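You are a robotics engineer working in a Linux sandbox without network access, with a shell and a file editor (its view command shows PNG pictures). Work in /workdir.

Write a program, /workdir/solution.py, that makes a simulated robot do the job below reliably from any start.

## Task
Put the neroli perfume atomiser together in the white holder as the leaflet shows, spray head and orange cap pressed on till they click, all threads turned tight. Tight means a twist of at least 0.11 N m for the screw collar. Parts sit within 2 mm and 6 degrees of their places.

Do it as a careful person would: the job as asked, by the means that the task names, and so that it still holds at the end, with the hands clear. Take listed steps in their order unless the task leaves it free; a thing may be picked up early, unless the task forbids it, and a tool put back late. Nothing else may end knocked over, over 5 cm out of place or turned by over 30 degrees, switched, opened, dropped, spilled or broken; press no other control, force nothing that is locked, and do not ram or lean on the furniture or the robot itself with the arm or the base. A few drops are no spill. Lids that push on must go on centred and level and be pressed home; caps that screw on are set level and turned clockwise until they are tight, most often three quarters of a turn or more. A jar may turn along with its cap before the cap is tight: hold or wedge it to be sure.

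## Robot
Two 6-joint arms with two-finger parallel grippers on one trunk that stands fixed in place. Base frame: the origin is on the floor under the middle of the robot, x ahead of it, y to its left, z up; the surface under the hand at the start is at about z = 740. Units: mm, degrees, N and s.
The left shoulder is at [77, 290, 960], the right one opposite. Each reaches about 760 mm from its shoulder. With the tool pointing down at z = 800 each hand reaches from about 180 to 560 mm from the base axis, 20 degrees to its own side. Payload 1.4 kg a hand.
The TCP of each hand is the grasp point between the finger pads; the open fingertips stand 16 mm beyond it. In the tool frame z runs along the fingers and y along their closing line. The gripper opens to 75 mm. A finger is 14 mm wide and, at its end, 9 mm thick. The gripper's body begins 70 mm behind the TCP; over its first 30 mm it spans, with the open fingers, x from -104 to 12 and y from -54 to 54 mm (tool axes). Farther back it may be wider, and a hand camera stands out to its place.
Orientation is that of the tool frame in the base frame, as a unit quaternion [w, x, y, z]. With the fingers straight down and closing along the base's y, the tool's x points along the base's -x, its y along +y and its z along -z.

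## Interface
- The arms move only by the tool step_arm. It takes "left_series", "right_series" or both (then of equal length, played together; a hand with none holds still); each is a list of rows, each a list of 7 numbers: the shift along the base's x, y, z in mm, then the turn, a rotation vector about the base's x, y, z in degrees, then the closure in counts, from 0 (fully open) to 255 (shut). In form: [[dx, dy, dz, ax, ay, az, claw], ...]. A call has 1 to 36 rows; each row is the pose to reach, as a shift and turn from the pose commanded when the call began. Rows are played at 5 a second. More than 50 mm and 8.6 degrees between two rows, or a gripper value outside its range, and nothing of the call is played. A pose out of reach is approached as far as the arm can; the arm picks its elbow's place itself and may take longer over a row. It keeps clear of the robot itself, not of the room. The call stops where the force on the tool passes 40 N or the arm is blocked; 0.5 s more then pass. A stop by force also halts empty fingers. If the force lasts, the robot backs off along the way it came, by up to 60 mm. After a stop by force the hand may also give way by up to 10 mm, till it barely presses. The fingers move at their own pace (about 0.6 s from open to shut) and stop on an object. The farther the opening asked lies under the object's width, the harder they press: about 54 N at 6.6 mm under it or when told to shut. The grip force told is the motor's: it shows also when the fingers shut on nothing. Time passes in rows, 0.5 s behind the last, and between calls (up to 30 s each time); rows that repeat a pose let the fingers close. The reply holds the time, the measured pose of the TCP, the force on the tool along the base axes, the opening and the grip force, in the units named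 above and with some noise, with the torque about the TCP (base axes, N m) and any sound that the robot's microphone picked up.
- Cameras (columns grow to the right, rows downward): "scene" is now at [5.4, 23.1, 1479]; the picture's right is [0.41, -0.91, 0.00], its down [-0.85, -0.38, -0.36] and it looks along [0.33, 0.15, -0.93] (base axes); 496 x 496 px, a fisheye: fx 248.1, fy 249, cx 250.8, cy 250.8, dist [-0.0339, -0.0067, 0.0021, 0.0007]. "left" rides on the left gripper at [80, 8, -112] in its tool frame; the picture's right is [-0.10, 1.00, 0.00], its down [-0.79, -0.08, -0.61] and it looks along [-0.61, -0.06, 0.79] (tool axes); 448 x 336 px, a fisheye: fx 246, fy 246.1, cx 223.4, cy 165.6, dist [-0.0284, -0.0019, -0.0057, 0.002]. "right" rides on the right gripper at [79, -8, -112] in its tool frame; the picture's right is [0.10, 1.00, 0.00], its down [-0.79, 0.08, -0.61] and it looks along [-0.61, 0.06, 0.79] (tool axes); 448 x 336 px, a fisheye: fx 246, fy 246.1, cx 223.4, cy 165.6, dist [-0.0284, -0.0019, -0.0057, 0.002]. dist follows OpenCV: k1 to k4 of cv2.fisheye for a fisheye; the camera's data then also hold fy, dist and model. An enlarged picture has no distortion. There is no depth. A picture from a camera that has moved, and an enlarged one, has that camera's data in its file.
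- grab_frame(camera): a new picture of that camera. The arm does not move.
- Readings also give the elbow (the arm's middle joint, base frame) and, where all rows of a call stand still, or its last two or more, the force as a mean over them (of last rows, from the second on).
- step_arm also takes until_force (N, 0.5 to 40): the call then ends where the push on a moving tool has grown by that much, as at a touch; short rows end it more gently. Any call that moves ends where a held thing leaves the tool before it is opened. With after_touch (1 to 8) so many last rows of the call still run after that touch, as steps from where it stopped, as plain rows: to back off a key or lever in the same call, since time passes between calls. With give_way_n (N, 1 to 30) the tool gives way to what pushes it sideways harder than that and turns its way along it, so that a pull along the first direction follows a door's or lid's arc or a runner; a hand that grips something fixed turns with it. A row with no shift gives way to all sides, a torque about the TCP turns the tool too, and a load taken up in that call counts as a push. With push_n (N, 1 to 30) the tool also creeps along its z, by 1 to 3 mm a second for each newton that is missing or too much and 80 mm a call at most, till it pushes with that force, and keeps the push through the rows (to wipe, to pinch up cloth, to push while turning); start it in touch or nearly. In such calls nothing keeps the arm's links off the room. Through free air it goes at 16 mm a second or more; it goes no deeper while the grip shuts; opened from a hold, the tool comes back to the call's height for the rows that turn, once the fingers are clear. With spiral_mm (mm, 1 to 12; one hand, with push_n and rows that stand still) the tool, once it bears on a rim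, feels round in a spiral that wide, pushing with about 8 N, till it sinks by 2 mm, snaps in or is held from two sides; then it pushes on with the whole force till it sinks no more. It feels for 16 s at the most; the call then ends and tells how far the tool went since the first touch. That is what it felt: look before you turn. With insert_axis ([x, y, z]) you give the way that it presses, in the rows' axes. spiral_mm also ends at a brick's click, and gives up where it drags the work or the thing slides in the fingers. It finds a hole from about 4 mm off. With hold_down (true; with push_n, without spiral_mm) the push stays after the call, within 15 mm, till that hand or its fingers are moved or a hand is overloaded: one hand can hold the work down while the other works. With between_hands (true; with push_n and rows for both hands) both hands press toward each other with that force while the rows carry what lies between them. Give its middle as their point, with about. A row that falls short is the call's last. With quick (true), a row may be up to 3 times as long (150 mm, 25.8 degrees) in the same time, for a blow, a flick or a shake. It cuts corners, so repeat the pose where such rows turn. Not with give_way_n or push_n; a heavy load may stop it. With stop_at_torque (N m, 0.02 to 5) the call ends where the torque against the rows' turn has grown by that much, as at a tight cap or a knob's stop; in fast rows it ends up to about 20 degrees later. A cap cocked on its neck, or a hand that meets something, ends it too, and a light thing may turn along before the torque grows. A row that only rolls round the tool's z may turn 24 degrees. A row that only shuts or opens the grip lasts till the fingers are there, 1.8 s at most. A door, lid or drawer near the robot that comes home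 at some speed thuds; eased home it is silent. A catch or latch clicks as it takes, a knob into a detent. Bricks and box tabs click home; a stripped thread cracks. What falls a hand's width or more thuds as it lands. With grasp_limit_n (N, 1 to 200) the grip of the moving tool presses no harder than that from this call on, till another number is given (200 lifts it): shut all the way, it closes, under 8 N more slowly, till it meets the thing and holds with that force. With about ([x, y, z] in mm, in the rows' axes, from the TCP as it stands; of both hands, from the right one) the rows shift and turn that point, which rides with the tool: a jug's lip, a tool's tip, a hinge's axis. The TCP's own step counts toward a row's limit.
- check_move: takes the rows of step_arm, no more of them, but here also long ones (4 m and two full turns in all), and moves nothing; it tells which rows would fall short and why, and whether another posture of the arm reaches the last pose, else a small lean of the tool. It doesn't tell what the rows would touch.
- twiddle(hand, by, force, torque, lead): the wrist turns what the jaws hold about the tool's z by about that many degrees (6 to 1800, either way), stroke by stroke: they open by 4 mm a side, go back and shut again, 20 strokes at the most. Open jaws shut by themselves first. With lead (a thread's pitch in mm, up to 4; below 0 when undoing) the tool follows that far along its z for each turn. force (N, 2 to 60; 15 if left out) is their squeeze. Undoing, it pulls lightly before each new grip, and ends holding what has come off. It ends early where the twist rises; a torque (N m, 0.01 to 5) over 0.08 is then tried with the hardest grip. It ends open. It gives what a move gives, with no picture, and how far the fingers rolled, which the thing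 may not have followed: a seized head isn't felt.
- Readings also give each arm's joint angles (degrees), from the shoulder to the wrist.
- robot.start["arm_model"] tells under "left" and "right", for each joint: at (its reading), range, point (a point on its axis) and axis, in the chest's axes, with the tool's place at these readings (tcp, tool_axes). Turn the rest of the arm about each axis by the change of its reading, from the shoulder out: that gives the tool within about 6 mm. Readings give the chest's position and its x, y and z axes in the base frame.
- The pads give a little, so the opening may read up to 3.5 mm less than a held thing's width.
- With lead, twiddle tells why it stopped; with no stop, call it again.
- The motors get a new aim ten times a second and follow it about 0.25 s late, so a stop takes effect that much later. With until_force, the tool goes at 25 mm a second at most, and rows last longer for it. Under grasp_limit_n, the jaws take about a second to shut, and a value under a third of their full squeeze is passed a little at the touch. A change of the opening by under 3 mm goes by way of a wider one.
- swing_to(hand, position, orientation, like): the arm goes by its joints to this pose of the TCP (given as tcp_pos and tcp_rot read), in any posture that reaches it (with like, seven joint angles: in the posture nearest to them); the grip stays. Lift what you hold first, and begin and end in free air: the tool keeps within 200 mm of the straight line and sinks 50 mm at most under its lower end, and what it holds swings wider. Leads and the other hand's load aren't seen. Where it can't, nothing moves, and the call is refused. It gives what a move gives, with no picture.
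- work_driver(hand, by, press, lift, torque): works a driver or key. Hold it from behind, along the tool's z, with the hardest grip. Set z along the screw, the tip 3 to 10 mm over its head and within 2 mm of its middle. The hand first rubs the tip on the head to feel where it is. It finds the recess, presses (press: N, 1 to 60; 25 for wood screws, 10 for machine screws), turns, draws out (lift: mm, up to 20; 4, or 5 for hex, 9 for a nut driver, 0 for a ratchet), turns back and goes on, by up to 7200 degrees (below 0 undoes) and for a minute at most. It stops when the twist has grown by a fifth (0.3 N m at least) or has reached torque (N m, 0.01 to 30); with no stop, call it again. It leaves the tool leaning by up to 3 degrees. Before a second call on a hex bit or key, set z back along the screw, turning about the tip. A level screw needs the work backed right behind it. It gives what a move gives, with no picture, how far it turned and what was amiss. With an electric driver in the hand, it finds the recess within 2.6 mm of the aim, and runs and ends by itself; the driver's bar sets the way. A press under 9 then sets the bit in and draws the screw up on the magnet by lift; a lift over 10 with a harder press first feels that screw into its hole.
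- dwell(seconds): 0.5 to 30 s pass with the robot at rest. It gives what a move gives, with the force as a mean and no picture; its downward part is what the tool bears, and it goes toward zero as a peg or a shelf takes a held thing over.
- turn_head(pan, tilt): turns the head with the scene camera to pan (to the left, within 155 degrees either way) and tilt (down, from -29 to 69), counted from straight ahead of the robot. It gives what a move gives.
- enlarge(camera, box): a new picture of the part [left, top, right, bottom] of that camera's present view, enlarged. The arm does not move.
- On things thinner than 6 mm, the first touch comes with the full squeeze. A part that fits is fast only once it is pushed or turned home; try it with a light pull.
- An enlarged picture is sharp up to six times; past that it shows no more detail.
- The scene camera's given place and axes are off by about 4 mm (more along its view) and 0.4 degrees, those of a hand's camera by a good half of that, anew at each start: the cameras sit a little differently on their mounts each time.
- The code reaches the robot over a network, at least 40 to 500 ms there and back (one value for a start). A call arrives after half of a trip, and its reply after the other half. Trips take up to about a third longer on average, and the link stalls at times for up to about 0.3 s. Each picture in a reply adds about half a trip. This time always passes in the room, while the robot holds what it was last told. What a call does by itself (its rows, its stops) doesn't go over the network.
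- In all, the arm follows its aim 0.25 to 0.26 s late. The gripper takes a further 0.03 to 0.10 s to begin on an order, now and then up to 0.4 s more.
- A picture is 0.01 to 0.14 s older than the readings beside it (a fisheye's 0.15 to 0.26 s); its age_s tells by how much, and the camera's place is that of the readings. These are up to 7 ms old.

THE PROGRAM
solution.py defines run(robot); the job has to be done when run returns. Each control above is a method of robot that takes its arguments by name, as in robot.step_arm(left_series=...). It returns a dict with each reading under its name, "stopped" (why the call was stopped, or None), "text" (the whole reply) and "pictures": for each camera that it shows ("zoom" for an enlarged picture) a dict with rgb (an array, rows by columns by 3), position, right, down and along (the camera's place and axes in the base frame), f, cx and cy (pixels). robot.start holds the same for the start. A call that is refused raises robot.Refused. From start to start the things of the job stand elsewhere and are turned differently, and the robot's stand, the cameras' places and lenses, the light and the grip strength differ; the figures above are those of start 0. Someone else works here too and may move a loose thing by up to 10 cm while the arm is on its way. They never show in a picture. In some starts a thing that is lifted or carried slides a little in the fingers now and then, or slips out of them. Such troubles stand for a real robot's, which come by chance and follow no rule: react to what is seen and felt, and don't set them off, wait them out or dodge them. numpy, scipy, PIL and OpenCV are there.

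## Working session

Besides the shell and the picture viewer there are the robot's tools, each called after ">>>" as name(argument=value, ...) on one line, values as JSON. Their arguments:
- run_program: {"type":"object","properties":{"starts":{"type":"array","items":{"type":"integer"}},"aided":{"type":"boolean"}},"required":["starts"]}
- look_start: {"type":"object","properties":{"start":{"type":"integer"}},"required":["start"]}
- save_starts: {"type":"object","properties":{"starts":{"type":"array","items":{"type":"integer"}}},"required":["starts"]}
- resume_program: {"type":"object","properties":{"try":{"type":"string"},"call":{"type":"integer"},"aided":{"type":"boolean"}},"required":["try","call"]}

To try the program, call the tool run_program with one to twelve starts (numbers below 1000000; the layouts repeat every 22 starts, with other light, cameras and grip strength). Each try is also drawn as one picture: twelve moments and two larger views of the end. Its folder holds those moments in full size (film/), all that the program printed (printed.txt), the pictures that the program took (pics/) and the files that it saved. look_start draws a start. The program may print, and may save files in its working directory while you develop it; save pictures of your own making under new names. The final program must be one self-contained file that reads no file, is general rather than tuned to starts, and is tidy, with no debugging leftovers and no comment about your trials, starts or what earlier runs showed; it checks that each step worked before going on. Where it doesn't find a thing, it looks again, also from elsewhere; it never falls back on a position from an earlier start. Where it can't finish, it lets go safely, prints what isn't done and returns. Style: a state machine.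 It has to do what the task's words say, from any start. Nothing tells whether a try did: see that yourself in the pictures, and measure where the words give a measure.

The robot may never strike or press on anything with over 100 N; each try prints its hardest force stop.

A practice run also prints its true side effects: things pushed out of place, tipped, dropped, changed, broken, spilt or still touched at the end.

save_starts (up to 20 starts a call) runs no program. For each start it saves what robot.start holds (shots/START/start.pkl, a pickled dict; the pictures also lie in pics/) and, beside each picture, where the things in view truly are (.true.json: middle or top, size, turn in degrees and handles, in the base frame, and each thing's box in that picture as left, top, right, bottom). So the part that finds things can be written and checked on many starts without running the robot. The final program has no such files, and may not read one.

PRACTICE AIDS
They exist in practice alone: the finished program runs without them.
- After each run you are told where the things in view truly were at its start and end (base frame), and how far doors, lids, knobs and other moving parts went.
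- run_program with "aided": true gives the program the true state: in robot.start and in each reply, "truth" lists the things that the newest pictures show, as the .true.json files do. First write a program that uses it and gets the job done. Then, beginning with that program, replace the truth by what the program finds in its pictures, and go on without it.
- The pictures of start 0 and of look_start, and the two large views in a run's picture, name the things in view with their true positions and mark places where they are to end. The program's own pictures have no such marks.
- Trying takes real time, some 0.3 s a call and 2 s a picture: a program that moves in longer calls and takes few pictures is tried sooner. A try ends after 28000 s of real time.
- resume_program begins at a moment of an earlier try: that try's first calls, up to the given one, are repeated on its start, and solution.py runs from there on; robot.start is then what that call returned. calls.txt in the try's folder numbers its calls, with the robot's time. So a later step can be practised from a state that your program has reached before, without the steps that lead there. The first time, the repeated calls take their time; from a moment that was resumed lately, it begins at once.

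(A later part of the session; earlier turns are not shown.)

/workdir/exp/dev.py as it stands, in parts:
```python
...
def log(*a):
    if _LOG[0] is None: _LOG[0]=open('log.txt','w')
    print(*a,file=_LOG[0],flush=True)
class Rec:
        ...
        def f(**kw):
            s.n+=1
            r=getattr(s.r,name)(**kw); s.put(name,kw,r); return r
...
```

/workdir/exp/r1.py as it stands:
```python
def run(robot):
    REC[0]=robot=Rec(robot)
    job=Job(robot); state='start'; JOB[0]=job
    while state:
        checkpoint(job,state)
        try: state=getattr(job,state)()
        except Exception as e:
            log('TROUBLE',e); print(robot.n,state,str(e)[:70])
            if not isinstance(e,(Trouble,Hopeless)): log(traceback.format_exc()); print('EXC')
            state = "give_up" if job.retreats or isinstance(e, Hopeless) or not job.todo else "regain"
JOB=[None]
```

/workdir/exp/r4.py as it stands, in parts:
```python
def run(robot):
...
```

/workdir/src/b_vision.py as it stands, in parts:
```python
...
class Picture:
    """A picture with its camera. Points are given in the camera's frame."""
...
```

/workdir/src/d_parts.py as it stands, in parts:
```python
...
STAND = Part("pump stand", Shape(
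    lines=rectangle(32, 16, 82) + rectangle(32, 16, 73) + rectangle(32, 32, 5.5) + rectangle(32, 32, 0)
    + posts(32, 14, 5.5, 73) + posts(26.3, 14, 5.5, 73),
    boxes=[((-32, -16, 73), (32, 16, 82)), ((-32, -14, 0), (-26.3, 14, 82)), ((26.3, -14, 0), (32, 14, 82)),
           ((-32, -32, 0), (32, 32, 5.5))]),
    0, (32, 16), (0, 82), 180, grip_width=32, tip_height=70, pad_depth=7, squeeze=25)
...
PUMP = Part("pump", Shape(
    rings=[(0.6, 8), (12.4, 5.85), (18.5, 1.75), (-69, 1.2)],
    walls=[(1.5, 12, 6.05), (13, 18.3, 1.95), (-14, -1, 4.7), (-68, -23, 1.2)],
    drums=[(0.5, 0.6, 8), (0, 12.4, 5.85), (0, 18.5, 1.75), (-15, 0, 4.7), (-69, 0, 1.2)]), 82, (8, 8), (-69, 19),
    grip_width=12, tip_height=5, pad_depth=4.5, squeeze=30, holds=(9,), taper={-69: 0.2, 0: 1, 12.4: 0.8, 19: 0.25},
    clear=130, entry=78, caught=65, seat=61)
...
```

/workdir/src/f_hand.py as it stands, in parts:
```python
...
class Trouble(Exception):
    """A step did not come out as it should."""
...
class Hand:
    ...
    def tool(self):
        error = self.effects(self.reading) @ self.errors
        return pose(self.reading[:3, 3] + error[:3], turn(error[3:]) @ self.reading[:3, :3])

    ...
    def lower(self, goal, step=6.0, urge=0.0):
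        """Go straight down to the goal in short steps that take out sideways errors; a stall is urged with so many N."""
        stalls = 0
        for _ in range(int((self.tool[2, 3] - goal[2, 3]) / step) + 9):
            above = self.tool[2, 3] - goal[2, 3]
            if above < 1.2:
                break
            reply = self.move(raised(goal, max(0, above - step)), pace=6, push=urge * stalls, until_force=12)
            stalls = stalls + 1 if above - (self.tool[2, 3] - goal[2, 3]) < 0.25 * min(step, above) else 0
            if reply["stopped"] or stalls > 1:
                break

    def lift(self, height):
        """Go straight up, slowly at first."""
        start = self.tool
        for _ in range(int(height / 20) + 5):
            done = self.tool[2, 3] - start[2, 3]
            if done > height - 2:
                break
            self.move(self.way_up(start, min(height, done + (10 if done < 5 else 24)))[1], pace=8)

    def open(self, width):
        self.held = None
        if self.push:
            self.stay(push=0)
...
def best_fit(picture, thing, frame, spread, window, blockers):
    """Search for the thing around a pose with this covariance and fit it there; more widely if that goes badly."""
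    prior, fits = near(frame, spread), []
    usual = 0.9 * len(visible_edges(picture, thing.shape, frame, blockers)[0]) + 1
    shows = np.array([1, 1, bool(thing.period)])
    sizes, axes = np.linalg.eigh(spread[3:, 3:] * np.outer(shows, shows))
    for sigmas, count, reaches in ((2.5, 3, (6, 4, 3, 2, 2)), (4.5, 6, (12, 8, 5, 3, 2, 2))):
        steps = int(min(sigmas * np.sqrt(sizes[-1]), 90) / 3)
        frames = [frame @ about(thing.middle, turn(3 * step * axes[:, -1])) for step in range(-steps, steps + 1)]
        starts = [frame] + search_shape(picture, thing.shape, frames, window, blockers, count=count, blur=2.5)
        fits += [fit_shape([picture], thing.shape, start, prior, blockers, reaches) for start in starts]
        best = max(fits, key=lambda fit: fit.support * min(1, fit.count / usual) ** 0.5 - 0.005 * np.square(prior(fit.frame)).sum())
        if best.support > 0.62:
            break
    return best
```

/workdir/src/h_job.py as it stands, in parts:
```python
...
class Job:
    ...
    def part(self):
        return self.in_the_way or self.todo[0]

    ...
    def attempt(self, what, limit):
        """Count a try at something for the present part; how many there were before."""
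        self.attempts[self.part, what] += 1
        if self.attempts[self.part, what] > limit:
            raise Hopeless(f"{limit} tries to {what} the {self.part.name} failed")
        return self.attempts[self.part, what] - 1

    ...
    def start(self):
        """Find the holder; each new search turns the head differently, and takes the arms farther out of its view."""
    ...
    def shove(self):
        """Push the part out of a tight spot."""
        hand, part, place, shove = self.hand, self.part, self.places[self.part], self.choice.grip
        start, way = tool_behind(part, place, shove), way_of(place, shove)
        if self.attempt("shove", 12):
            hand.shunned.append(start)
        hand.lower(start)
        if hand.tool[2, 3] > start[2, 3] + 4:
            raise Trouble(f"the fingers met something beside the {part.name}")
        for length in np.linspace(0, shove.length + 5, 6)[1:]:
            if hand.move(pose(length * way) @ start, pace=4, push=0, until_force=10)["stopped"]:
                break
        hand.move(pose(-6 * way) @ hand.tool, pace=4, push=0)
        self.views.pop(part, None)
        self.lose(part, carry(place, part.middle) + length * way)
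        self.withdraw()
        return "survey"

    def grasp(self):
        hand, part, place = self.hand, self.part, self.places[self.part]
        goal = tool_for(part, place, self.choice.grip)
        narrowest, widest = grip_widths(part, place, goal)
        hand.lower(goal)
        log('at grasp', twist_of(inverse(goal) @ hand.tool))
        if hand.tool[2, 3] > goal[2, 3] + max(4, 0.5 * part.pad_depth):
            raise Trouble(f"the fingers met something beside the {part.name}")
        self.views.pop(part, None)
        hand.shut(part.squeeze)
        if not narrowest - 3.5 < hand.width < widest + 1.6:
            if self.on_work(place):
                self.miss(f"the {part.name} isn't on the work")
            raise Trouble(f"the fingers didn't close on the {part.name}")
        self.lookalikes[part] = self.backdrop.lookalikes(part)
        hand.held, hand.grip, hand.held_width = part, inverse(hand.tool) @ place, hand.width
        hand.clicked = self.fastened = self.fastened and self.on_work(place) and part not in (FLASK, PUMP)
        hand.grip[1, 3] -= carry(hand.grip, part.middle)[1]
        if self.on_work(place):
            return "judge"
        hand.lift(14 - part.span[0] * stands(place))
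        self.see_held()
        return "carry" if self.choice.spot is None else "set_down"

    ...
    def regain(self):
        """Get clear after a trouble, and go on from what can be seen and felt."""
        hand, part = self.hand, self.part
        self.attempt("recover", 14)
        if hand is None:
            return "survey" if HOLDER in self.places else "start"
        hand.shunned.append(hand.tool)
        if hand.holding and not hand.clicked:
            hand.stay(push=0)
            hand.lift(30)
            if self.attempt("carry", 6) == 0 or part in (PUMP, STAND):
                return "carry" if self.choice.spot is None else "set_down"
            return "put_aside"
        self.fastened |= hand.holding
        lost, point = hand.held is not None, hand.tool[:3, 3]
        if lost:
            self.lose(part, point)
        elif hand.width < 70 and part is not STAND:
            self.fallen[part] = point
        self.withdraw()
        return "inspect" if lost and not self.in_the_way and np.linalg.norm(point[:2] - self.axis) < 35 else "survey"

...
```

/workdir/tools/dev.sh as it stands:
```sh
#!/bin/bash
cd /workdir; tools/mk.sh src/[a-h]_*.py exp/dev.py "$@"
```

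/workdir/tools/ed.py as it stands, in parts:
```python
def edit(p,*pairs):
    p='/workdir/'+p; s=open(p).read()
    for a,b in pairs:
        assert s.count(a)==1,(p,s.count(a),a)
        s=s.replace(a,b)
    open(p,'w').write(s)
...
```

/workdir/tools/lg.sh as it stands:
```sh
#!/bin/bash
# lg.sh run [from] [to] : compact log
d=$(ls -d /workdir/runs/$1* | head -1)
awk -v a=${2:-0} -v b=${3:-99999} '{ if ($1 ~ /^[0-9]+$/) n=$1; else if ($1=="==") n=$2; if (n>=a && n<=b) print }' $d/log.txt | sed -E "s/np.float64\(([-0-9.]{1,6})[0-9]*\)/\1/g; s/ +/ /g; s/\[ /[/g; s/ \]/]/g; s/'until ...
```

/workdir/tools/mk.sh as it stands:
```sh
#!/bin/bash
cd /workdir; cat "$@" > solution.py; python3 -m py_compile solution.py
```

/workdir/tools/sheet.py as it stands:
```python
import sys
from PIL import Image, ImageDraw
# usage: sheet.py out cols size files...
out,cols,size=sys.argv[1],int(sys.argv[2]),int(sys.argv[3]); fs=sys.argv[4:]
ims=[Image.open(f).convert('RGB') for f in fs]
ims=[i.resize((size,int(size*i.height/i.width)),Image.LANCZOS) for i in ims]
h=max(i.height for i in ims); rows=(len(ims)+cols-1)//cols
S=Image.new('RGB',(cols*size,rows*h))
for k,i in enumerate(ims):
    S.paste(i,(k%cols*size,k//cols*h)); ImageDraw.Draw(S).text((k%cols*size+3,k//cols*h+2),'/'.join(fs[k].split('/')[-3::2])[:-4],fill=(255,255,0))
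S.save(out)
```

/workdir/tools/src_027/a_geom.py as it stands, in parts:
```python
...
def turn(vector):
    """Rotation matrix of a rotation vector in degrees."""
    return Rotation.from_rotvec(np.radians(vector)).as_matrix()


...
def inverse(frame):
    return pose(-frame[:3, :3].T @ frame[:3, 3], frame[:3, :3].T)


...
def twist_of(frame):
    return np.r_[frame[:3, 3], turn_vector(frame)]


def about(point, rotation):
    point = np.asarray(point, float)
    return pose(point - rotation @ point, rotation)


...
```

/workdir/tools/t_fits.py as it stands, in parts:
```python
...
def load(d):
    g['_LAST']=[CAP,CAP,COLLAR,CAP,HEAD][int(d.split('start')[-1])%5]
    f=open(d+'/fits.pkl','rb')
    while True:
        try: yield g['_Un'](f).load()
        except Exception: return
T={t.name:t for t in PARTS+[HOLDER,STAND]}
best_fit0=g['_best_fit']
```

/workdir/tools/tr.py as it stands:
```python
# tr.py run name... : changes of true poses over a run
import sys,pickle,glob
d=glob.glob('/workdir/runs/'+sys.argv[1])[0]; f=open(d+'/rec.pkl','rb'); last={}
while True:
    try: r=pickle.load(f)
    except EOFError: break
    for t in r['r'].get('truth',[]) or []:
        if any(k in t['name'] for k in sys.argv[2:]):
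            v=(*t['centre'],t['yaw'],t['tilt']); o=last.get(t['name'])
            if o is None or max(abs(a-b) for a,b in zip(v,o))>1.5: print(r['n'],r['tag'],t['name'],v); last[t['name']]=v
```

```bash
cd /workdir; tools/lg.sh 038_start254 150 182 | cut -c1-230; tools/py tools/tr.py 038_start254 "spray pump"; ls runs/038_start254/ov_1[5-8]*; echo; tools/lg.sh 038_start310 205 225 | cut -c1-230
```

```text
 150 l 3x[0. 0. 0. 0. 0. 0. 166.6] -> [525.6 174.7 894.1] F[0. 0.2 0.3] T[-0.01, -0.01, -0.02] w26.0 g0.1
 151 l 2x[24.9 -5.5 -19.3 -1. 0. 0.2 166.6] -> [547.4 169.5 874.4] F[-3.9 0.1 -0.4] T[-0.02, 0.01, 0.02] w26.0 g0.0
 152 fit pump s=0.80 n=230 d=[0.3 0. -0.5 0. 0.1 0.] sig=[3.3 3.2 1.5 0.5 0.3 2.1] f=735 dist=167
== 152 grasp pump t=394 rss=327 cpu=51
 153 l 2x[-0.6 0.4 -8.5 0. 0.3 0.1 166.6] {uf: 12} -> [549.4 168. 869.] F[-1.2 0.5 0.4] T[0.02, 0.02, -0.04] w26.0 g0.0
 154 l 2x[0.1 0.1 -5.3 0. -0. -0.1 166.6] {uf: 12} -> [549.6 169.5 863.5] F[0.6 -0.4 0.] T[0.0, 0.01, 0.06] w26.0 g0.1
 155 l 2x[-0.1 -0.5 -5.5 0. -0. -0.1 166.6] {uf: 12} -> [550. 169.4 858.7] F[0.2 0.3 -0.3] T[0.01, 0.03, 0.02] w26.0 g0.0
 156 l 2x[0. -0. -4.8 0. -0. -0. 166.6] {uf: 12} -> [550.6 169. 854.] F[0.7 -0.6 0.5] T[0.04, 0.01, 0.0] w26.0 g0.1
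 157 l 2x[-0. -0.2 -3.9 -0. 0. -0. 166.6] {uf: 12} -> [551. 168.4 849.7] F[2.2 -0.3 0.9] T[0.02, 0.04, -0.01] w26.0 g0.0
at grasp [-2.6 -0. 0.5 -0. -0.2 0.]
 158 l 3x[0. 0. 0. 0. 0. 0. 255.] {'grasp_limit_n': 30} -> [550.9 168.5 848.8] F[0.5 -0.1 0.6] T[0.04, -0.04, -0.02] w10.4 g26.5
 159 l 2x[4.3 -1.2 17.6 -0.3 -1. -0. 255.] -> [550. 169.4 853.2] F[0. 0.2 -0.9] T[0.01, -0.02, 0.02] w10.4 g26.7
 160 l 2x[0.2 -1.3 8.3 0.1 -0.5 -0.1 255.] -> [551.2 168.1 864.5] F[-0.6 0.2 -0.2] T[0.0, 0.01, 0.0] w10.4 g26.3
 161 l 5x[-0.4 0.5 25.9 0.1 -0.2 -0.1 255.] -> [551.6 167.8 890.7] F[-1.5 0.5 -0.5] T[0.0, -0.03, -0.02] w10.4 g29.0
 162 l 5x[-0.5 1.4 26.3 -0.2 0. 0.2 255.] -> [552.7 169.5 918.] F[-0.4 -0.1 -0.5] T[0.01, 0.02, 0.01] w10.4 g29.4
 163 l 3x[-1.2 -1.5 16.8 -0.1 0.1 -0.1 255.] -> [551.3 168.6 934.5] F[-1. 1.3 -0.3] T[0.01, -0.02, -0.02] w10.4 g29.3
 164 fit pump s=0.18 n=323 d=[-0.1 -0.5 0.7 -0.1 0.5 -0.] sig=[1.3 2.9 2.9 3.8 1.7 1.2] f=759 dist=150
 165 fit pump s=0.32 n=190 d=[-6.7 -6.9 7. -16.5 6.6 -0.2] sig=[3.9 8.7 8.7 11.5 5.1 3.6] f=530 dist=150
TROUBLE the pump isn't seen in the fingers
== 165 regain pump t=428 rss=327 cpu=55
 166 l 2x[0.6 -0. -0.3 0. -0. -0.1 255.] -> [551.5 168.6 934.6] F[-0.8 0.8 -0.9] T[-0.02, 0.02, -0.04] w10.4 g28.8
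 167 l 2x[0.3 0. 12.6 -0.1 -0.3 0.1 255.] -> [552.1 168.9 946.4] F[0.4 -0.5 -0.4] T[0.01, 0.0, 0.0] w10.4 g29.2
 168 l 4x[-1. -0.2 15.5 0.3 0.6 -0. 255.] -> [551.2 168.4 967.1] F[-1. 0.5 -0.6] T[0.0, -0.02, -0.01] w10.4 g28.5
== 168 carry pump t=434 rss=327 cpu=55
 169 l 13x[-88.8 -137.7 -11.9 -0. 0.2 -15.5 255.] -> [464.6 30.1 954.4] F[0.8 0.9 -0.5] T[-0.04, -0.01, -0.02] w10.4 g29.1
 170 l 2x[-0.8 1.2 -18.7 0.2 0.2 -0. 255.] -> [463. 32. 936.2] F[2.8 -1.8 0.8] T[-0.01, 0.01, 0.02] w10.4 g29.0
 171 fit white holder s=0.81 n=172 d=[-0.2 -1.2 1.2 -0.2 0.1 -0.] sig=[2.1 2.2 1.7 0.5 0.5 0.5] f=669 dist=256
 172 fit pump s=0.18 n=326 d=[0.2 0.1 1.1 0.5 0.2 -0.] sig=[1.3 2.9 2.9 3.8 1.7 1.2] f=759 dist=150
 173 fit pump s=0.30 n=197 d=[-6. -5. 8.4 -12.7 5.4 -0.1] sig=[3.9 8.7 8.7 11.5 5.1 3.6] f=530 dist=150
TROUBLE the pump isn't seen in the fingers
== 173 regain pump t=460 rss=327 cpu=58
 174 l 2x[0.3 -0.7 -0.3 -0.1 -0. -0. 255.] -> [462.5 31.3 935.9] F[0.1 0.2 0.3] T[-0.02, 0.02, 0.01] w10.4 g29.2
 175 l 2x[-0.9 0.1 13.2 -0.1 -0.1 0. 255.] -> [461.4 31.7 944.9] F[-0.1 0.2 -0.7] T[-0.01, 0.01, 0.04] w10.4 g28.8
 176 l 4x[0.8 0.7 20.9 -0.2 -0. 0.1 255.] -> [463. 32. 966.4] F[-0.6 -0.1 0.3] T[-0.02, -0.04, 0.0] w10.4 g29.3
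== 176 carry pump t=467 rss=327 cpu=58
 177 l 3x[0.6 -0.3 -34.8 0.4 0.2 -0. 255.] -> [463.7 30.8 939.1] F[-0.8 -0.2 0.1] T[0.0, 0.0, 0.0] w10.4 g29.0
 178 fit white holder s=0.84 n=133 d=[0.7 -0.4 -0.1 -0.1 -0. 0.1] sig=[1.3 1.3 1.1 0.4 0.4 0.3] f=699 dist=257
 179 fit pump s=0.16 n=333 d=[0.4 0.7 1.1 2.4 -0.5 -0.] sig=[1.3 2.9 2.9 3.8 1.7 1.2] f=759 dist=150
 180 fit pump s=0.31 n=188 d=[-7.6 -8.5 7.4 -9.3 4.1 -0.1] sig=[3.9 8.7 8.7 11.5 5.1 3.6] f=530 dist=150
TROUBLE the pump isn't seen in the fingers
== 180 regain pump t=495 rss=327 cpu=62
 181 l 2x[0.5 -0.1 0.3 -0.1 -0.1 -0. 255.] -> [463.6 30.9 939.] F[-0.2 -0.5 0.2] T[0.01, 0.01, 0.03] w10.4 g29.2
 182 l 2x[0.1 -0.2 16.2 -0.3 -0.5 0. 255.] -> [463.4 32.9 948.2] F[1.6 -1.7 -0.2] T[0.02, 0.03, -0.01] w10.4 g28.7
0 None spray pump (556.0, 160.0, 797.0, -93.0, 0)
158 grasp spray pump (555.0, 158.0, 799.0, -97.0, 9)
159 grasp spray pump (553.0, 159.0, 802.0, -97.0, 10)
160 grasp spray pump (555.0, 159.0, 814.0, -97.0, 10)
161 grasp spray pump (556.0, 160.0, 840.0, -97.0, 9)
162 grasp spray pump (556.0, 160.0, 867.0, -96.0, 9)
163 grasp spray pump (555.0, 161.0, 884.0, -96.0, 9)
167 regain spray pump (556.0, 160.0, 895.0, -96.0, 9)
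168 regain spray pump (555.0, 160.0, 917.0, -96.0, 9)
169 carry spray pump (468.0, 22.0, 903.0, -112.0, 9)
170 carry spray pump (465.0, 24.0, 885.0, -112.0, 9)
175 regain spray pump (464.0, 24.0, 893.0, -112.0, 9)
176 regain spray pump (465.0, 23.0, 915.0, -112.0, 9)
177 carry spray pump (466.0, 22.0, 888.0, -112.0, 8)
182 regain spray pump (465.0, 24.0, 896.0, -112.0, 8)
183 regain spray pump (467.0, 23.0, 920.0, -112.0, 8)
184 carry spray pump (467.0, 23.0, 889.0, -112.0, 8)
189 regain spray pump (468.0, 22.0, 898.0, -112.0, 8)
190 regain spray pump (467.0, 23.0, 918.0, -112.0, 8)
191 carry spray pump (467.0, 24.0, 887.0, -111.0, 7)
195 regain spray pump (466.0, 25.0, 885.0, -111.0, 7)
196 regain spray pump (466.0, 25.0, 895.0, -111.0, 7)
197 regain spray pump (466.0, 25.0, 914.0, -111.0, 7)
198 carry spray pump (467.0, 24.0, 884.0, -111.0, 7)
203 regain spray pump (467.0, 25.0, 894.0, -111.0, 7)
204 regain spray pump (468.0, 24.0, 915.0, -111.0, 6)
205 carry spray pump (468.0, 24.0, 886.0, -111.0, 6)
210 regain spray pump (469.0, 24.0, 895.0, -111.0, 6)
211 regain spray pump (469.0, 24.0, 916.0, -111.0, 6)
212 give_up spray pump (469.0, 24.0, 912.0, -111.0, 6)
213 give_up spray pump (469.0, 24.0, 905.0, -111.0, 6)
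214 give_up spray pump (469.0, 24.0, 902.0, -111.0, 6)
215 give_up spray pump (468.0, 24.0, 897.0, -111.0, 6)
216 give_up spray pump (469.0, 24.0, 892.0, -111.0, 6)
217 give_up spray pump (468.0, 24.0, 886.0, -111.0, 6)
218 give_up spray pump (469.0, 24.0, 881.0, -111.0, 6)
219 give_up spray pump (469.0, 24.0, 877.0, -111.0, 6)
220 give_up spray pump (470.0, 23.0, 874.0, -111.0, 6)
223 give_up spray pump (530.0, -13.0, 745.0, -49.0, 84)
runs/038_start254/ov_152_0.jpg
runs/038_start254/ov_164_0.jpg
runs/038_start254/ov_165_0.jpg
runs/038_start254/ov_171_0.jpg
runs/038_start254/ov_172_0.jpg
runs/038_start254/ov_173_0.jpg
runs/038_start254/ov_178_0.jpg
runs/038_start254/ov_179_0.jpg
runs/038_start254/ov_180_0.jpg
runs/038_start254/ov_185_0.jpg
runs/038_start254/ov_186_0.jpg
runs/038_start254/ov_187_0.jpg

 205 locate pump stand at [615.6 -137.4] -> (array([615.8, -135.4, 781.]), 103, 0) 0.84 ([605.0, -140.0, 781.0], -77.0, 0)
 206 locate collar at [702.5 -39.9] -> (array([702.5, -39.9, 746.5]), 0, 0) 0.86 ([691.0, -45.0, 748.0], -154.0, 0)
 207 locate spray head at [438.5 -109.] -> (array([438.5, -109. , 747.]), 0, 0) 0.96 ([429.0, -113.0, 747.0], 67.0, 0)
 208 locate orange cap at [403.1 -189.2] -> (array([403.1, -189.2, 761.3]), 0, 0) 0.88 ([393.0, -193.0, 761.0], -158.0, 0)
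== 212 plan collar t=661 rss=321 cpu=91
plan (20.55, 'right', Grip(yaw=0, lean=51, shallow=False, hold=0), 34.99, 42.0, array([460., -20.])) tilt 0.0
== 212 approach collar t=764 rss=329 cpu=132
 213 r 24x[342.9 330.4 -112.1 -16.1 -35.4 40. 0.] -> [528.2 -123.8 908.1] F[-2.6 -0.9 0.3] T[-0.02, -0.02, 0.01] w74.9 g0.0
 214 r 4x[0.1 83.6 -12.8 -0. -4.6 4.7 0.] -> [527.1 -40.9 895.4] F[-0.3 -0.3 1.5] T[0.03, 0.05, 0.0] w74.9 g0.1
 215 fit collar s=0.84 n=253 d=[-0.5 1. -0.4 -0. 0. -0.] sig=[8.2 8.3 1.8 0.4 0.4 8.] f=1055 dist=342
 216 r 3x[0. 0. 0. 0. 0. 0. 129.2] -> [528. -39.7 895.7] F[-0.9 -0.5 0.1] T[0.01, -0.02, 0.07] w37.0 g0.0
 217 r 7x[158.3 -2.7 -67. -0.6 0.3 -0. 129.2] -> [686.4 -40.6 827.7] F[-0.3 0.7 -0.4] T[-0.01, 0.04, 0.0] w37.0 g0.0
 218 r 2x[-1.7 2. -45.3 0.1 0.1 0.1 129.2] -> [686.2 -39.2 787.1] F[-2.1 -1. 0.2] T[-0.01, 0.01, -0.03] w37.0 g0.2
 219 fit collar s=0.77 n=663 d=[-2.2 -1.9 0. -0. -0.1 -0.] sig=[2.9 2.9 1.6 0.4 0.4 2.] f=1237 dist=154
 220 r 1x[-0.8 -3.6 4.5 0.1 -0.4 -0.1 129.2] -> [680.5 -43.2 776.8] F[2.8 0.7 -0.6] T[0.0, 0.02, 0.0] w37.0 g0.0
 221 r 1x[2.1 2.1 8. 0.2 -0.6 0.2 129.2] -> [683.3 -41. 785.4] F[0.2 0.2 -0.4] T[0.0, 0.0, 0.04] w37.0 g0.1
== 221 grasp collar t=803 rss=329 cpu=133
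 222 r 2x[-0.5 -0.8 -12.7 -0.1 0.3 0. 129.2] {uf: 12} -> [685.6 -40.1 784.8] F[-1.1 -0.1 0.] T[-0.01, -0.02, -0.02] w37.0 g0.1
 223 r 2x[-1.1 -0.6 -1.8 -0.2 0.4 -0. 129.2] {uf: 12} -> [684.6 -40.9 783.3] F[-1.7 -0.6 0.9] T[0.02, -0.03, 0.01] w37.0 g0.1
at grasp [-12.9 0.4 -8.9 -0. -0.4 0.2]
TROUBLE the fingers met something beside the collar
== 223 regain collar t=806 rss=329 cpu=133
 224 r 3x[0. 0. 0. 0. 0. 0. 129.2] -> [684.7 -40.9 783.4] F[-0.7 -0.5 -0.4] T[0.01, 0.02, 0.02] w37.0 g0.0
 225 r 2x[2.9 1.2 22. 0.4 -1. -0.1 129.2] -> [686. -41.6 795.5] F[4. 2.7 -0.7] T[0.02, 0.05, 0.01] w37.0 g0.1
```

```bash
cd /workdir && tools/py tools/sheet.py /tmp/a.png 2 640 runs/038_start254/ov_152_0.jpg runs/038_start254/ov_164_0.jpg runs/038_start254/ov_165_0.jpg runs/038_start254/ov_172_0.jpg; tools/lg.sh 038_start254 136 152 | cut -c1-200
```

```text
 136 locate pump stand at [555.3 159.6] -> (array([555.4, 159.6, 781.]), 87, 0) 0.91 ([556.0, 160.0, 781.0], -93.0, 0)
 137 locate pump at [555.9 160.] -> (array([555.9, 160. , 825.7]), 87, 0) 0.93 ([556.0, 160.0, 797.0], -93.0, 0)
 138 locate collar at [454.3 -186.3] -> (array([454.3, -186.3, 746.5]), 0, 0) 0.85 ([454.0, -183.0, 748.0], 135.0, 0)
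 139 locate spray head at [539.8 37.2] -> (array([539.7, 37.2, 747.]), 0, 0) 0.95 ([540.0, 39.0, 747.0], -53.0, 0)
 140 locate orange cap at [546.7 89.3] -> (array([546.7, 89.3, 761.3]), 0, 0) 0.90 ([547.0, 91.0, 761.0], -71.0, 0)
== 144 plan pump t=345 rss=327 cpu=45
plan (3.11, 'left', Grip(yaw=252, lean=29, shallow=False, hold=0), 324, 29.0, None) tilt 0.0
 145 l 23x[214.7 -367.1 -130.8 -0.8 -34.3 -68.4 0.] -> [437. 45.9 889.4] F[0.2 0. 0.2] T[0.01, -0.01, -0.01] w74.9 g0.0
 147 fit white holder s=0.81 n=229 d=[1. 9. 5. 1.4 2. -0.3] sig=[19.6 19.6 15.9 2.8 2.5 2.7] f=313 dist=234
== 147 approach pump t=382 rss=327 cpu=50
 148 l 6x[86.9 131.6 3.6 3. 10.8 15.5 0.] -> [525.5 174.9 893.2] F[-2.1 0.2 0.1] T[0.02, -0.04, 0.01] w74.9 g0.1
 149 fit pump s=0.81 n=159 d=[2.1 -1.2 -0.6 0.1 0.9 -0.] sig=[8.4 8.4 2.4 0.6 0.8 8.] f=599 dist=196
 150 l 3x[0. 0. 0. 0. 0. 0. 166.6] -> [525.6 174.7 894.1] F[0. 0.2 0.3] T[-0.01, -0.01, -0.02] w26.0 g0.1
 151 l 2x[24.9 -5.5 -19.3 -1. 0. 0.2 166.6] -> [547.4 169.5 874.4] F[-3.9 0.1 -0.4] T[-0.02, 0.01, 0.02] w26.0 g0.0
 152 fit pump s=0.80 n=230 d=[0.3 0. -0.5 0. 0.1 0.] sig=[3.3 3.2 1.5 0.5 0.3 2.1] f=735 dist=167
== 152 grasp pump t=394 rss=327 cpu=51
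```

View /tmp/a.png

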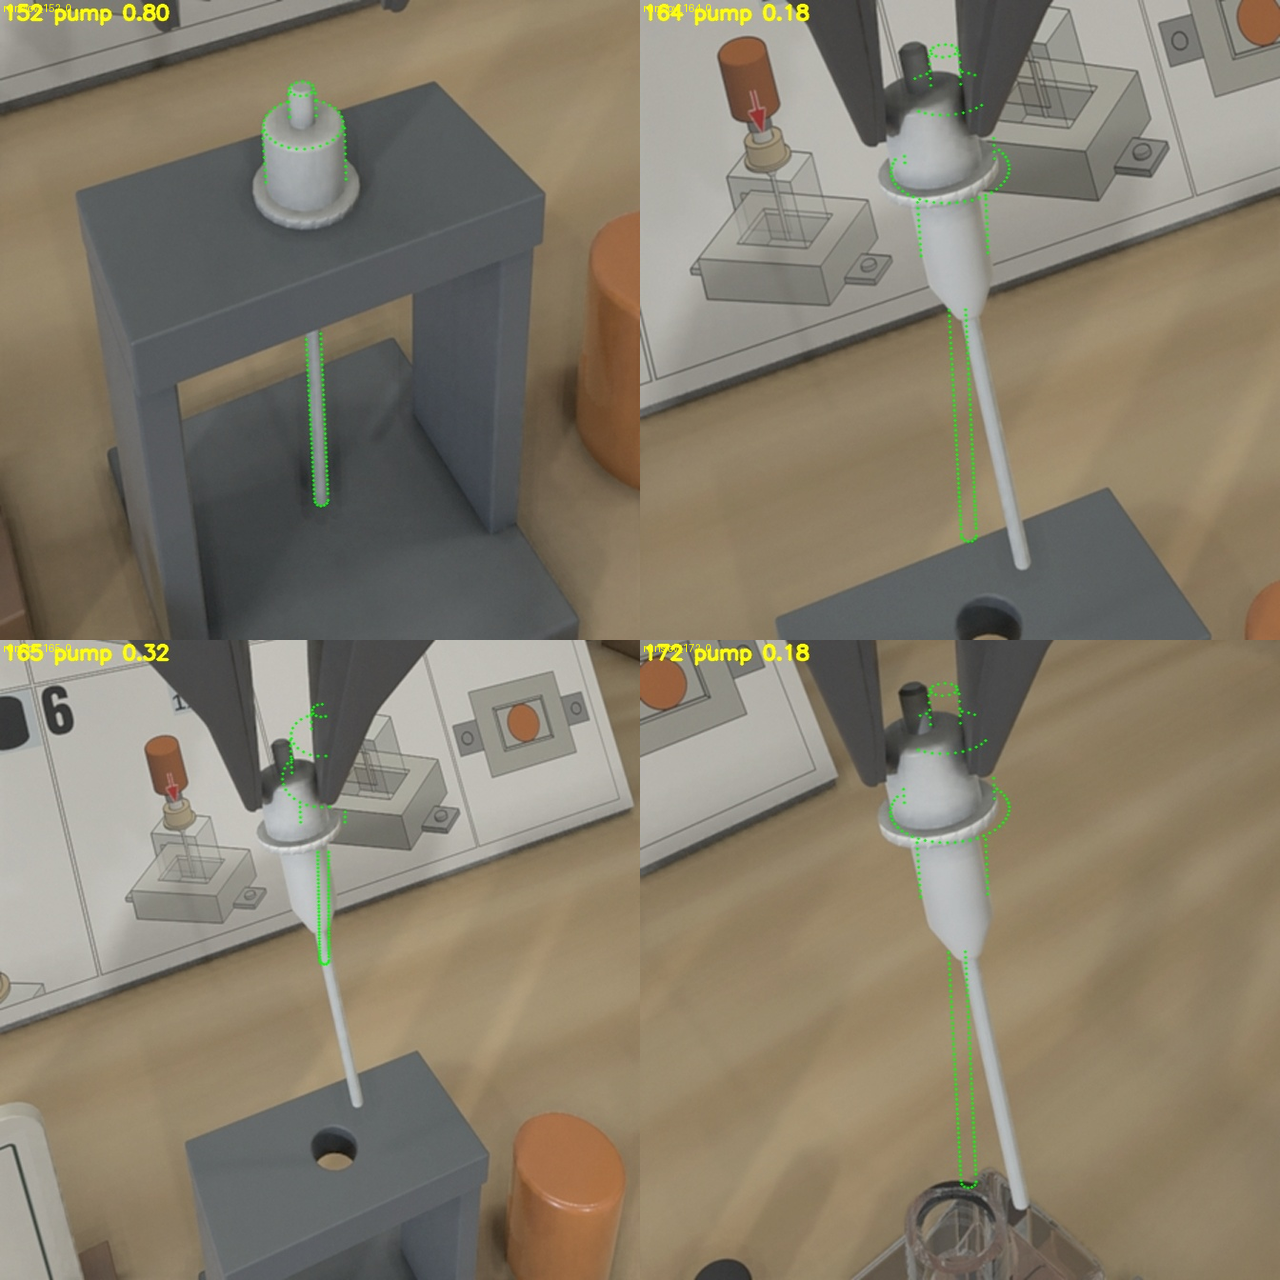

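```bash
cd /workdir && tools/lg.sh 038_start310 254 262 | cut -c1-200; echo; tools/lg.sh 038_start266 262 272 | cut -c1-200; cat src/b_vision.py | sed -n 120,253p
```

```text
 254 r 2x[0.8 0.9 -1.4 0.2 -0.3 0. 129.2] {uf: 12} -> [687.2 -42. 786.9] F[-0.1 -0.3 -0.1] T[-0.02, 0.0, 0.01] w36.9 g0.0
 255 r 2x[-2.6 -1.1 -3.9 -0.4 0.6 -0. 129.2] {uf: 12} -> [681.5 -42.4 776.7] F[-4. -1.5 0.2] T[0.03, -0.04, 0.03] w36.9 g0.1
 256 r 2x[3.5 -0. -5.9 0.4 -0.8 -0.2 129.2] {uf: 12} -> [687.6 -42.2 778.2] F[-4.5 -3.2 0.5] T[0.03, -0.03, 0.01] w36.9 g0.0
 257 r 2x[-3.1 -0.3 -2.5 -0.4 0.7 0.1 129.2] {uf: 12} -> [684.5 -43.7 773.3] F[-2.7 -2.3 0.1] T[0.03, -0.03, 0.01] w36.9 g0.1
 258 r 2x[0.8 1. -3.5 0.2 -0.3 0.1 129.2] {uf: 12} -> [685.7 -42.4 771.3] F[-1. -1.2 0.6] T[0.03, 0.04, -0.01] w36.9 g0.1
 259 r 1x[-1.1 -0.6 -1.1 -0.1 0.4 -0. 129.2] {uf: 12} -> [684.6 -43.3 769.4] F[4.4 1.9 -1.5] T[-0.03, 0.03, -0.05] w36.9 g0.0
 260 r 1x[1.6 1.2 3.2 0.2 -0.4 -0. 129.2] {uf: 12} -> [684.5 -42. 769.3] F[-0.1 0. -0.7] T[0.0, 0.01, 0.02] w36.9 g0.1
 261 r 1x[0.5 -1.1 -0. 0. 0. -0.1 129.2] {uf: 12} -> [686.3 -42.5 773.] F[3.6 2.7 -1.9] T[-0.03, 0.02, -0.01] w36.9 g0.0
at grasp [-5.3 0.6 -1.6 -0.2 -0.4 0.1]
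TROUBLE the fingers met something beside the collar
== 261 regain collar t=956 rss=329 cpu=173
 262 r 3x[0. 0. 0. 0. 0. 0. 129.5] -> [685.8 -42.4 772.2] F[0.2 0.4 0.8] T[-0.01, 0.0, 0.01] w36.9 g0.0

 262 r 4x[1.2 83.1 -12.2 0.3 -4.8 4.8 0.] -> [529.2 -40.9 894.6] F[-2. -1. 0.5] T[0.0, 0.0, 0.08] w75.1 g0.1
 263 fit collar s=0.84 n=257 d=[-0.7 0.2 -0.4 -0. 0.1 0.] sig=[8.2 8.3 1.8 0.4 0.4 8.] f=1070 dist=342
 264 r 3x[0. 0. 0. 0. 0. 0. 129.2] -> [530.7 -40. 896.7] F[1.4 -0.4 -0.2] T[0.0, 0.01, -0.03] w37.2 g0.0
 265 r 7x[157. -3.3 -65.4 -0.7 0.2 -0.1 129.2] -> [686.9 -40.7 830.6] F[-5. -1.6 1.4] T[0.0, -0.03, 0.03] w37.2 g0.0
 266 r 2x[-1.6 1.5 -46.1 -0.1 0.2 0.3 129.2] -> [686.9 -39.2 787.4] F[-1.1 -1.1 0.5] T[-0.02, 0.02, 0.03] w37.2 g0.1
 267 fit collar s=0.75 n=665 d=[-0.8 -3. 1.3 -0. -0.1 0.] sig=[2.8 2.8 1.6 0.4 0.3 2.] f=1255 dist=155
 268 r 1x[-0.5 -4.4 4.7 0. -0.2 -0. 129.2] -> [681.5 -44.4 776.8] F[0.1 0.7 -1.2] T[0.02, 0.02, -0.01] w37.2 g0.2
 269 r 1x[3.3 1.6 9.8 0.7 -0.9 -0.2 129.2] -> [685.3 -42.8 787.6] F[-2.4 -1.1 -0.4] T[0.01, 0.03, 0.0] w37.2 g0.0
== 269 grasp collar t=847 rss=327 cpu=136
 270 r 2x[-1.9 -0.2 -13.1 -0.2 0.5 -0.2 129.2] {uf: 12} -> [687.2 -41.5 787.8] F[-4.3 -2.4 0.3] T[-0.02, -0.01, -0.02] w37.2 g0.2
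 271 r 2x[-1.3 -0.7 -1.2 -0.3 0.4 0.1 129.2] {uf: 12} -> [685.8 -42.4 786.7] F[-2.7 -0.5 0.1] T[0.02, -0.03, 0.01] w37.2 g0.1
at grasp [-15. 0.5 -10.6 -0.1 -0.3 0.2]
TROUBLE the fingers met something beside the collar
== 271 regain collar t=850 rss=327 cpu=136
 272 r 3x[0. 0. 0. 0. 0. 0. 128.5] -> [686. -42.4 786.9] F[-0.3 0.1 -0.9] T[-0.02, 0.02, 0.0] w37.2 g0.0

def rectangle(half_x, half_y, z):
    corners = [(half_x, half_y, z), (-half_x, half_y, z), (-half_x, -half_y, z), (half_x, -half_y, z)]
    return [(corners[k], corners[(k + 1) % 4]) for k in range(4)]


def posts(half_x, half_y, low, high):
    return [((x, y, low), (x, y, high)) for x in (-half_x, half_x) for y in (-half_y, half_y)]


def visible_edges(picture, shape, frame, blockers=(), spacing=3.0):
    """The shape's edge points that the picture shows, with their pixels, normals and edge numbers."""
    eye = inverse(frame)[:3, 3]
    points, directions, numbers = shape.edges(eye, spacing * np.linalg.norm(eye) / picture.focal[0])
    seen = carry(frame, points)
    pixels = picture.project(seen)
    along = picture.project(carry(frame, points + 0.05 * directions)) - pixels
    keep = picture.holds(pixels) & (seen[:, 2] > 10) & ~shape.hides(eye, points, -0.06)
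    for other, other_frame, grow in blockers:
        back = inverse(other_frame)
        keep &= ~other.hides(back[:3, 3], carry(back, seen), grow)
    normals = unit(np.c_[along[:, 1], -along[:, 0]] + 1e-12)
    return points[keep], pixels[keep], normals[keep], numbers[keep]


def contrast(change):
    """Size of a relative change of colour; a change of hue counts more than one of shade."""
    shade = change.mean(axis=-1)
    return np.sqrt(shade ** 2 + 3.0 * ((change - shade[..., None]) ** 2).sum(axis=-1))


def edge_profiles(picture, shape, pixels, normals, numbers, reach):
    """Edge strength across each edge point, in steps of half a pixel, averaged along the edge."""
    offsets = np.arange(-2 * reach - 2, 2 * reach + 3) / 2
    grid = pixels[:, None] + normals[:, None] * offsets[None, :, None]
    colours = picture.sample(picture.smooth, grid)
    change = (colours[:, 2:] - colours[:, :-2]) / picture.sample(picture.level, grid)[:, 1:-1]
    runs = np.flatnonzero((np.diff(numbers) != 0) | (np.linalg.norm(np.diff(pixels, axis=0), axis=1) > 8)) + 1
    change = np.concatenate([uniform_filter1d(part, 3, axis=0, mode="nearest") for part in np.split(change, runs)])
    wrong_way = (numbers < shape.border_count)[:, None] & (change[..., 2] < 0)
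    return offsets[1:-1], np.where(wrong_way, 0, contrast(change))


def match_edges(picture, shape, pixels, normals, numbers, reach):
    """Offset of the likeliest edge from each point, and a weight for it."""
    offsets, strength = edge_profiles(picture, shape, pixels, normals, numbers, reach)
    before, middle, after = strength[:, :-2], strength[:, 1:-1], strength[:, 2:]
    worth = np.where((middle >= before) & (middle > after), middle / (middle + 0.05), 0)
    best = (worth * np.exp(-(offsets[1:-1] / (reach + 1)) ** 2)).argmax(axis=1)
    row = np.arange(len(best))
    a, b, c = before[row, best], middle[row, best], after[row, best]
    fine = np.clip(0.5 * (c - a) / np.maximum(2 * b - a - c, 1e-6), -0.5, 0.5)
    weight = np.where(worth[row, best] > 0, b ** 2 / (b ** 2 + 0.025 ** 2), 0)
    return offsets[1:-1][best] + 0.5 * fine, weight


class Fit:
    """A shape's pose in a camera's frame, the share of its edges found there, and the pose's information."""

    def __init__(self, frame, support=0.0, count=0, information=None):
        self.frame, self.support, self.count, self.information = frame, support, count, information


def fit_shape(pictures, shape, frame, prior, blockers=(), reaches=(8, 5, 3, 2, 2)):
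    """Fit a shape to the edges in pictures from one place; prior(frame) gives residuals in sigmas."""
    nudges = [twist(step) for step in np.eye(6) * 1e-3]
    damping = np.diag([1e-6] * 5 + [1e-6 if shape.lines else 1e6])
    result = Fit(frame)
    for reach in reaches:
        sets = []
        for picture in pictures:
            points, pixels, normals, numbers = visible_edges(picture, shape, frame, blockers)
            if len(points) > 3:
                offsets, weight = match_edges(picture, shape, pixels, normals, numbers, reach)
                sets.append((picture, points, pixels + normals * offsets[:, None], normals, weight))
        if not sets:
            return Fit(frame)
        found = np.concatenate([entry[4] for entry in sets])

        def misses(candidate):
            return np.concatenate([((picture.project(carry(candidate, points)) - targets) * normals).sum(axis=1)
                                   for picture, points, targets, normals, _ in sets])

        for _ in range(4):
            miss, pull = misses(frame), prior(frame)
            slope = np.array([misses(frame @ nudge) - miss for nudge in nudges]).T * 1e3
            slope[:, 5] *= bool(shape.lines)
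            pull_slope = np.array([prior(frame @ nudge) - pull for nudge in nudges]).T * 1e3
            weight = found / (1 + (miss / (0.3 * reach)) ** 2) ** 2 / max(1.0, found.sum() / 30)
            information = slope.T @ (slope * weight[:, None])
            step = np.linalg.solve(information + pull_slope.T @ pull_slope + damping,
                                   -slope.T @ (weight * miss) - pull_slope.T @ pull)
            frame = frame @ twist(step)
        support = float((found * (np.abs(misses(frame)) < 1.0)).mean())
        result = Fit(frame, support, len(found), information)
    return result


def near(frame, spread):
    """A prior that keeps a pose near this one, with a covariance in its own axes (mm and degrees)."""
    back, scale = inverse(frame), np.linalg.inv(np.linalg.cholesky(spread))
    return lambda candidate: scale @ twist_of(back @ candidate)


def variances(*sigmas):
    return np.diag(np.square(sigmas, dtype=float))


def search_shape(picture, shape, frames, window, blockers=(), count=4, blur=1.5):
    """Slide the shape, in each of these poses, across the picture by up to window mm; the best poses first."""
    found = []
    field = picture.field(blur)
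    for frame in frames:
        points, pixels, normals, _ = visible_edges(picture, shape, frame, blockers, spacing=2.0)
        if len(points) < 8:
            continue
        middle = carry(frame, points.mean(axis=0))
        span = int(window * picture.focal[0] / np.linalg.norm(middle)) + 1
        cells = np.round(pixels).astype(int)
        low, high = cells.min(axis=0), cells.max(axis=0) + 1
        template = np.zeros((*(high - low)[::-1], 2), np.float32)
        template[cells[:, 1] - low[1], cells[:, 0] - low[0]] = np.c_[
            normals[:, 0] ** 2 - normals[:, 1] ** 2, 2 * normals[:, 0] * normals[:, 1]]
        padded = cv2.copyMakeBorder(field, span, span, span, span, cv2.BORDER_CONSTANT)
        score = cv2.matchTemplate(padded[low[1]:high[1] + 2 * span, low[0]:high[0] + 2 * span], template, cv2.TM_CCORR)
        score /= len(points)
        peaks = np.argwhere(score == maximum_filter(score, 9))
        for row, column in peaks[np.argsort(-score[peaks[:, 0], peaks[:, 1]])[:count]]:
            ray = picture.rays(picture.project(middle) + (column - span, row - span))
            found.append((score[row, column], pose(ray * np.linalg.norm(middle) - middle) @ frame))
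    found.sort(key=lambda entry: -entry[0])
    return [frame for _, frame in found[:count]]
```

```bash
cd /workdir && tools/py - <<'E'
from ed import *
edit('src/f_hand.py',
 ('''        """Go straight down to the goal in short steps that take out sideways errors; a stall is urged with so many N."""''',
  '''        """Go straight down to the goal in short steps that take out sideways errors; whether a force stopped that.

        A stall is urged with so many newtons.
        """'''),
 ('''            if reply["stopped"] or stalls > 1:
                break

''','''            if reply["stopped"] or stalls > 1:
                return bool(reply["stopped"])
        return False

    def sink(self, goal, within):
        """Lower the empty fingers; whether they got so near the goal. A stall that nothing pushes back on is only friction."""
        for urge in (0, 1, 1):
            stopped = self.lower(goal, urge=urge)
            if self.tool[2, 3] < goal[2, 3] + within:
                return True
            if stopped or self.force[2] > 2.5:
                break
        return False

'''),
 ('''    for sigmas, count, reaches in ((2.5, 3, (6, 4, 3, 2, 2)), (4.5, 6, (12, 8, 5, 3, 2, 2))):
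        steps = int(min(sigmas * np.sqrt(sizes[-1]), 90) / 3)
        frames = [frame @ about(thing.middle, turn(3 * step * axes[:, -1])) for step in range(-steps, steps + 1)]
''','''    for sigmas, limits, count, reaches in ((2.5, (0, 90), 3, (6, 4, 3, 2, 2)), (4.5, (15, 90), 6, (12, 8, 5, 3, 2, 2))):
        steps = [range(-most, most + 1) for most in (np.minimum(sigmas * np.sqrt(sizes[1:]), limits) / 3).astype(int)]
        frames = [frame @ about(thing.middle, turn(3 * axes[:, 1:] @ step)) for step in itertools.product(*steps)]
'''))
edit('src/h_job.py',
 ('''        hand.lower(start)
        if hand.tool[2, 3] > start[2, 3] + 4:
''','''        if not hand.sink(start, 4):
'''),
 ('''        hand.lower(goal)
        log('at grasp', twist_of(inverse(goal) @ hand.tool))
        if hand.tool[2, 3] > goal[2, 3] + max(4, 0.5 * part.pad_depth):
            raise Trouble(f"the fingers met something beside the {part.name}")
''','''        if not hand.sink(goal, max(4, 0.5 * part.pad_depth)):
            log('short of grasp', twist_of(inverse(goal) @ hand.tool))
            raise Trouble(f"the fingers met something beside the {part.name}")
        log('at grasp', twist_of(inverse(goal) @ hand.tool))
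'''),
 ('''            if self.attempt("carry", 6) == 0 or part in (PUMP, STAND):''','''            if self.attempt("carry", 6) < {PUMP: 3, STAND: 6}.get(part, 1):'''))
E
cat > tools/t_refit.py <<'E'
# refit saved weak fits with the present best_fit: t_refit.py run...
from t_fits import *
import sys,time
for k in sys.argv[1:]:
  for d in sorted(glob.glob(f'/workdir/runs/{k}*')):
    for r in load(d):
        if r['support']>0.62: continue
        t0=time.time(); f=best_fit0(Picture(r['pic']),T[r['thing']],r['frame'],r['spread'],r['window'],r['blockers'])
        ch=twist_of(inverse(r['fit'])@f.frame)
        if abs(f.support-r['support'])>0.04 or np.abs(ch[:5]).max()>1:
            print(d.split('/')[-1],r['n'],r['tag'],r['thing'],f"{r['support']:.2f}->{f.support:.2f} n={f.count}",twist_of(inverse(r['frame'])@r['fit']),twist_of(inverse(r['frame'])@f.frame),f'{time.time()-t0:.1f}s',flush=True)
E
tools/py tools/t_refit.py 038_start254 | head -20
```

```text
038_start254 165 grasp pump 0.32->0.82 n=224 [ -6.7  -6.9   7.  -16.5   6.6  -0.2] [ 0.4 -3.3 -0.7  8.9  5.5 -0.1] 3.3s
038_start254 172 carry pump 0.18->0.23 n=333 [ 0.2  0.1  1.1  0.5  0.2 -0. ] [-0.4  1.5  2.1  5.6  1.   0.1] 0.6s
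038_start254 173 carry pump 0.30->0.84 n=224 [ -6.   -5.    8.4 -12.7   5.4  -0.1] [ 1.4 -1.2  1.6  3.7  6.9 -0.1] 3.4s
038_start254 179 carry pump 0.16->0.19 n=319 [ 0.4  0.7  1.1  2.4 -0.5 -0. ] [-0.7  0.6  2.   2.8  1.8 -0.1] 0.6s
038_start254 180 carry pump 0.31->0.85 n=224 [-7.6 -8.5  7.4 -9.3  4.1 -0.1] [ 1.5 -0.8  1.7  5.2  6.3 -0. ] 3.8s
038_start254 187 carry pump 0.32->0.84 n=225 [ -6.8  -7.    7.4 -14.4   5.8  -0.1] [ 1.4 -1.   1.5  5.3  6.1 -0.1] 3.8s
038_start254 193 carry pump 0.24->0.19 n=332 [ 0.2  1.   1.9  4.3 -0.1  0.2] [-0.   0.4  1.1  2.5 -0.   0. ] 0.7s
038_start254 194 carry pump 0.28->0.83 n=221 [-1.1 -1.9 -0.5  3.7  0.   0. ] [ 1.4 -2.1  0.7  3.9  4.7 -0.1] 4.3s
038_start254 201 carry pump 0.27->0.82 n=222 [-1.3 -2.6 -0.9  2.3  0.4  0. ] [ 1.6 -1.7  1.2  2.9  4.9 -0.1] 4.1s
038_start254 207 carry pump 0.22->0.21 n=319 [ 0.2  1.   2.2  3.7 -0.   0. ] [-0.4 -0.6  0.6  1.   0.8  0. ] 0.8s
038_start254 208 carry pump 0.29->0.84 n=222 [-0.9 -1.7 -0.5  4.1 -0.3  0. ] [ 1.5 -1.9  0.9  3.5  4.7 -0.1] 3.7s
```

```bash
cd /workdir && (tools/py tools/t_refit.py 036_ 035_ > /tmp/rf1.txt 2>&1 &  tools/py tools/t_refit.py 037_ 038_start24 038_start26 038_start3 038_start259 > /tmp/rf2.txt 2>&1; wait); cat /tmp/rf1.txt /tmp/rf2.txt | cut -c1-170
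```

```text
035_start201 517 grasp spray head 0.52->0.50 n=206 [-1.8 -0.   0.4 -0.5  4.3  0. ] [ 1.   0.2  1.5  0.2 -1.8  0. ] 0.8s
035_start208 128 approach flask 0.48->0.63 n=456 [-0.2 -2.4  0.3 -1.5  0.5  0.1] [ 0.7 -1.4  4.4  0.1 -0.3  0.3] 0.6s
035_start208 128 approach flask 0.54->0.63 n=457 [ 0.3 -2.8 -1.8  0.6  1.5 -0.2] [ 0.8 -1.3  4.6  0.  -0.4  0.3] 0.7s
035_start208 140 grasp flask 0.61->0.55 n=314 [ 0.1 -5.7  0.4 -3.3 -0.4  0.3] [-0.5 -2.8 -0.  -1.9  0.3  0.2] 0.9s
```

```bash
cd /workdir; tools/dev.sh exp/r1.py
```

```text
(no output)
```

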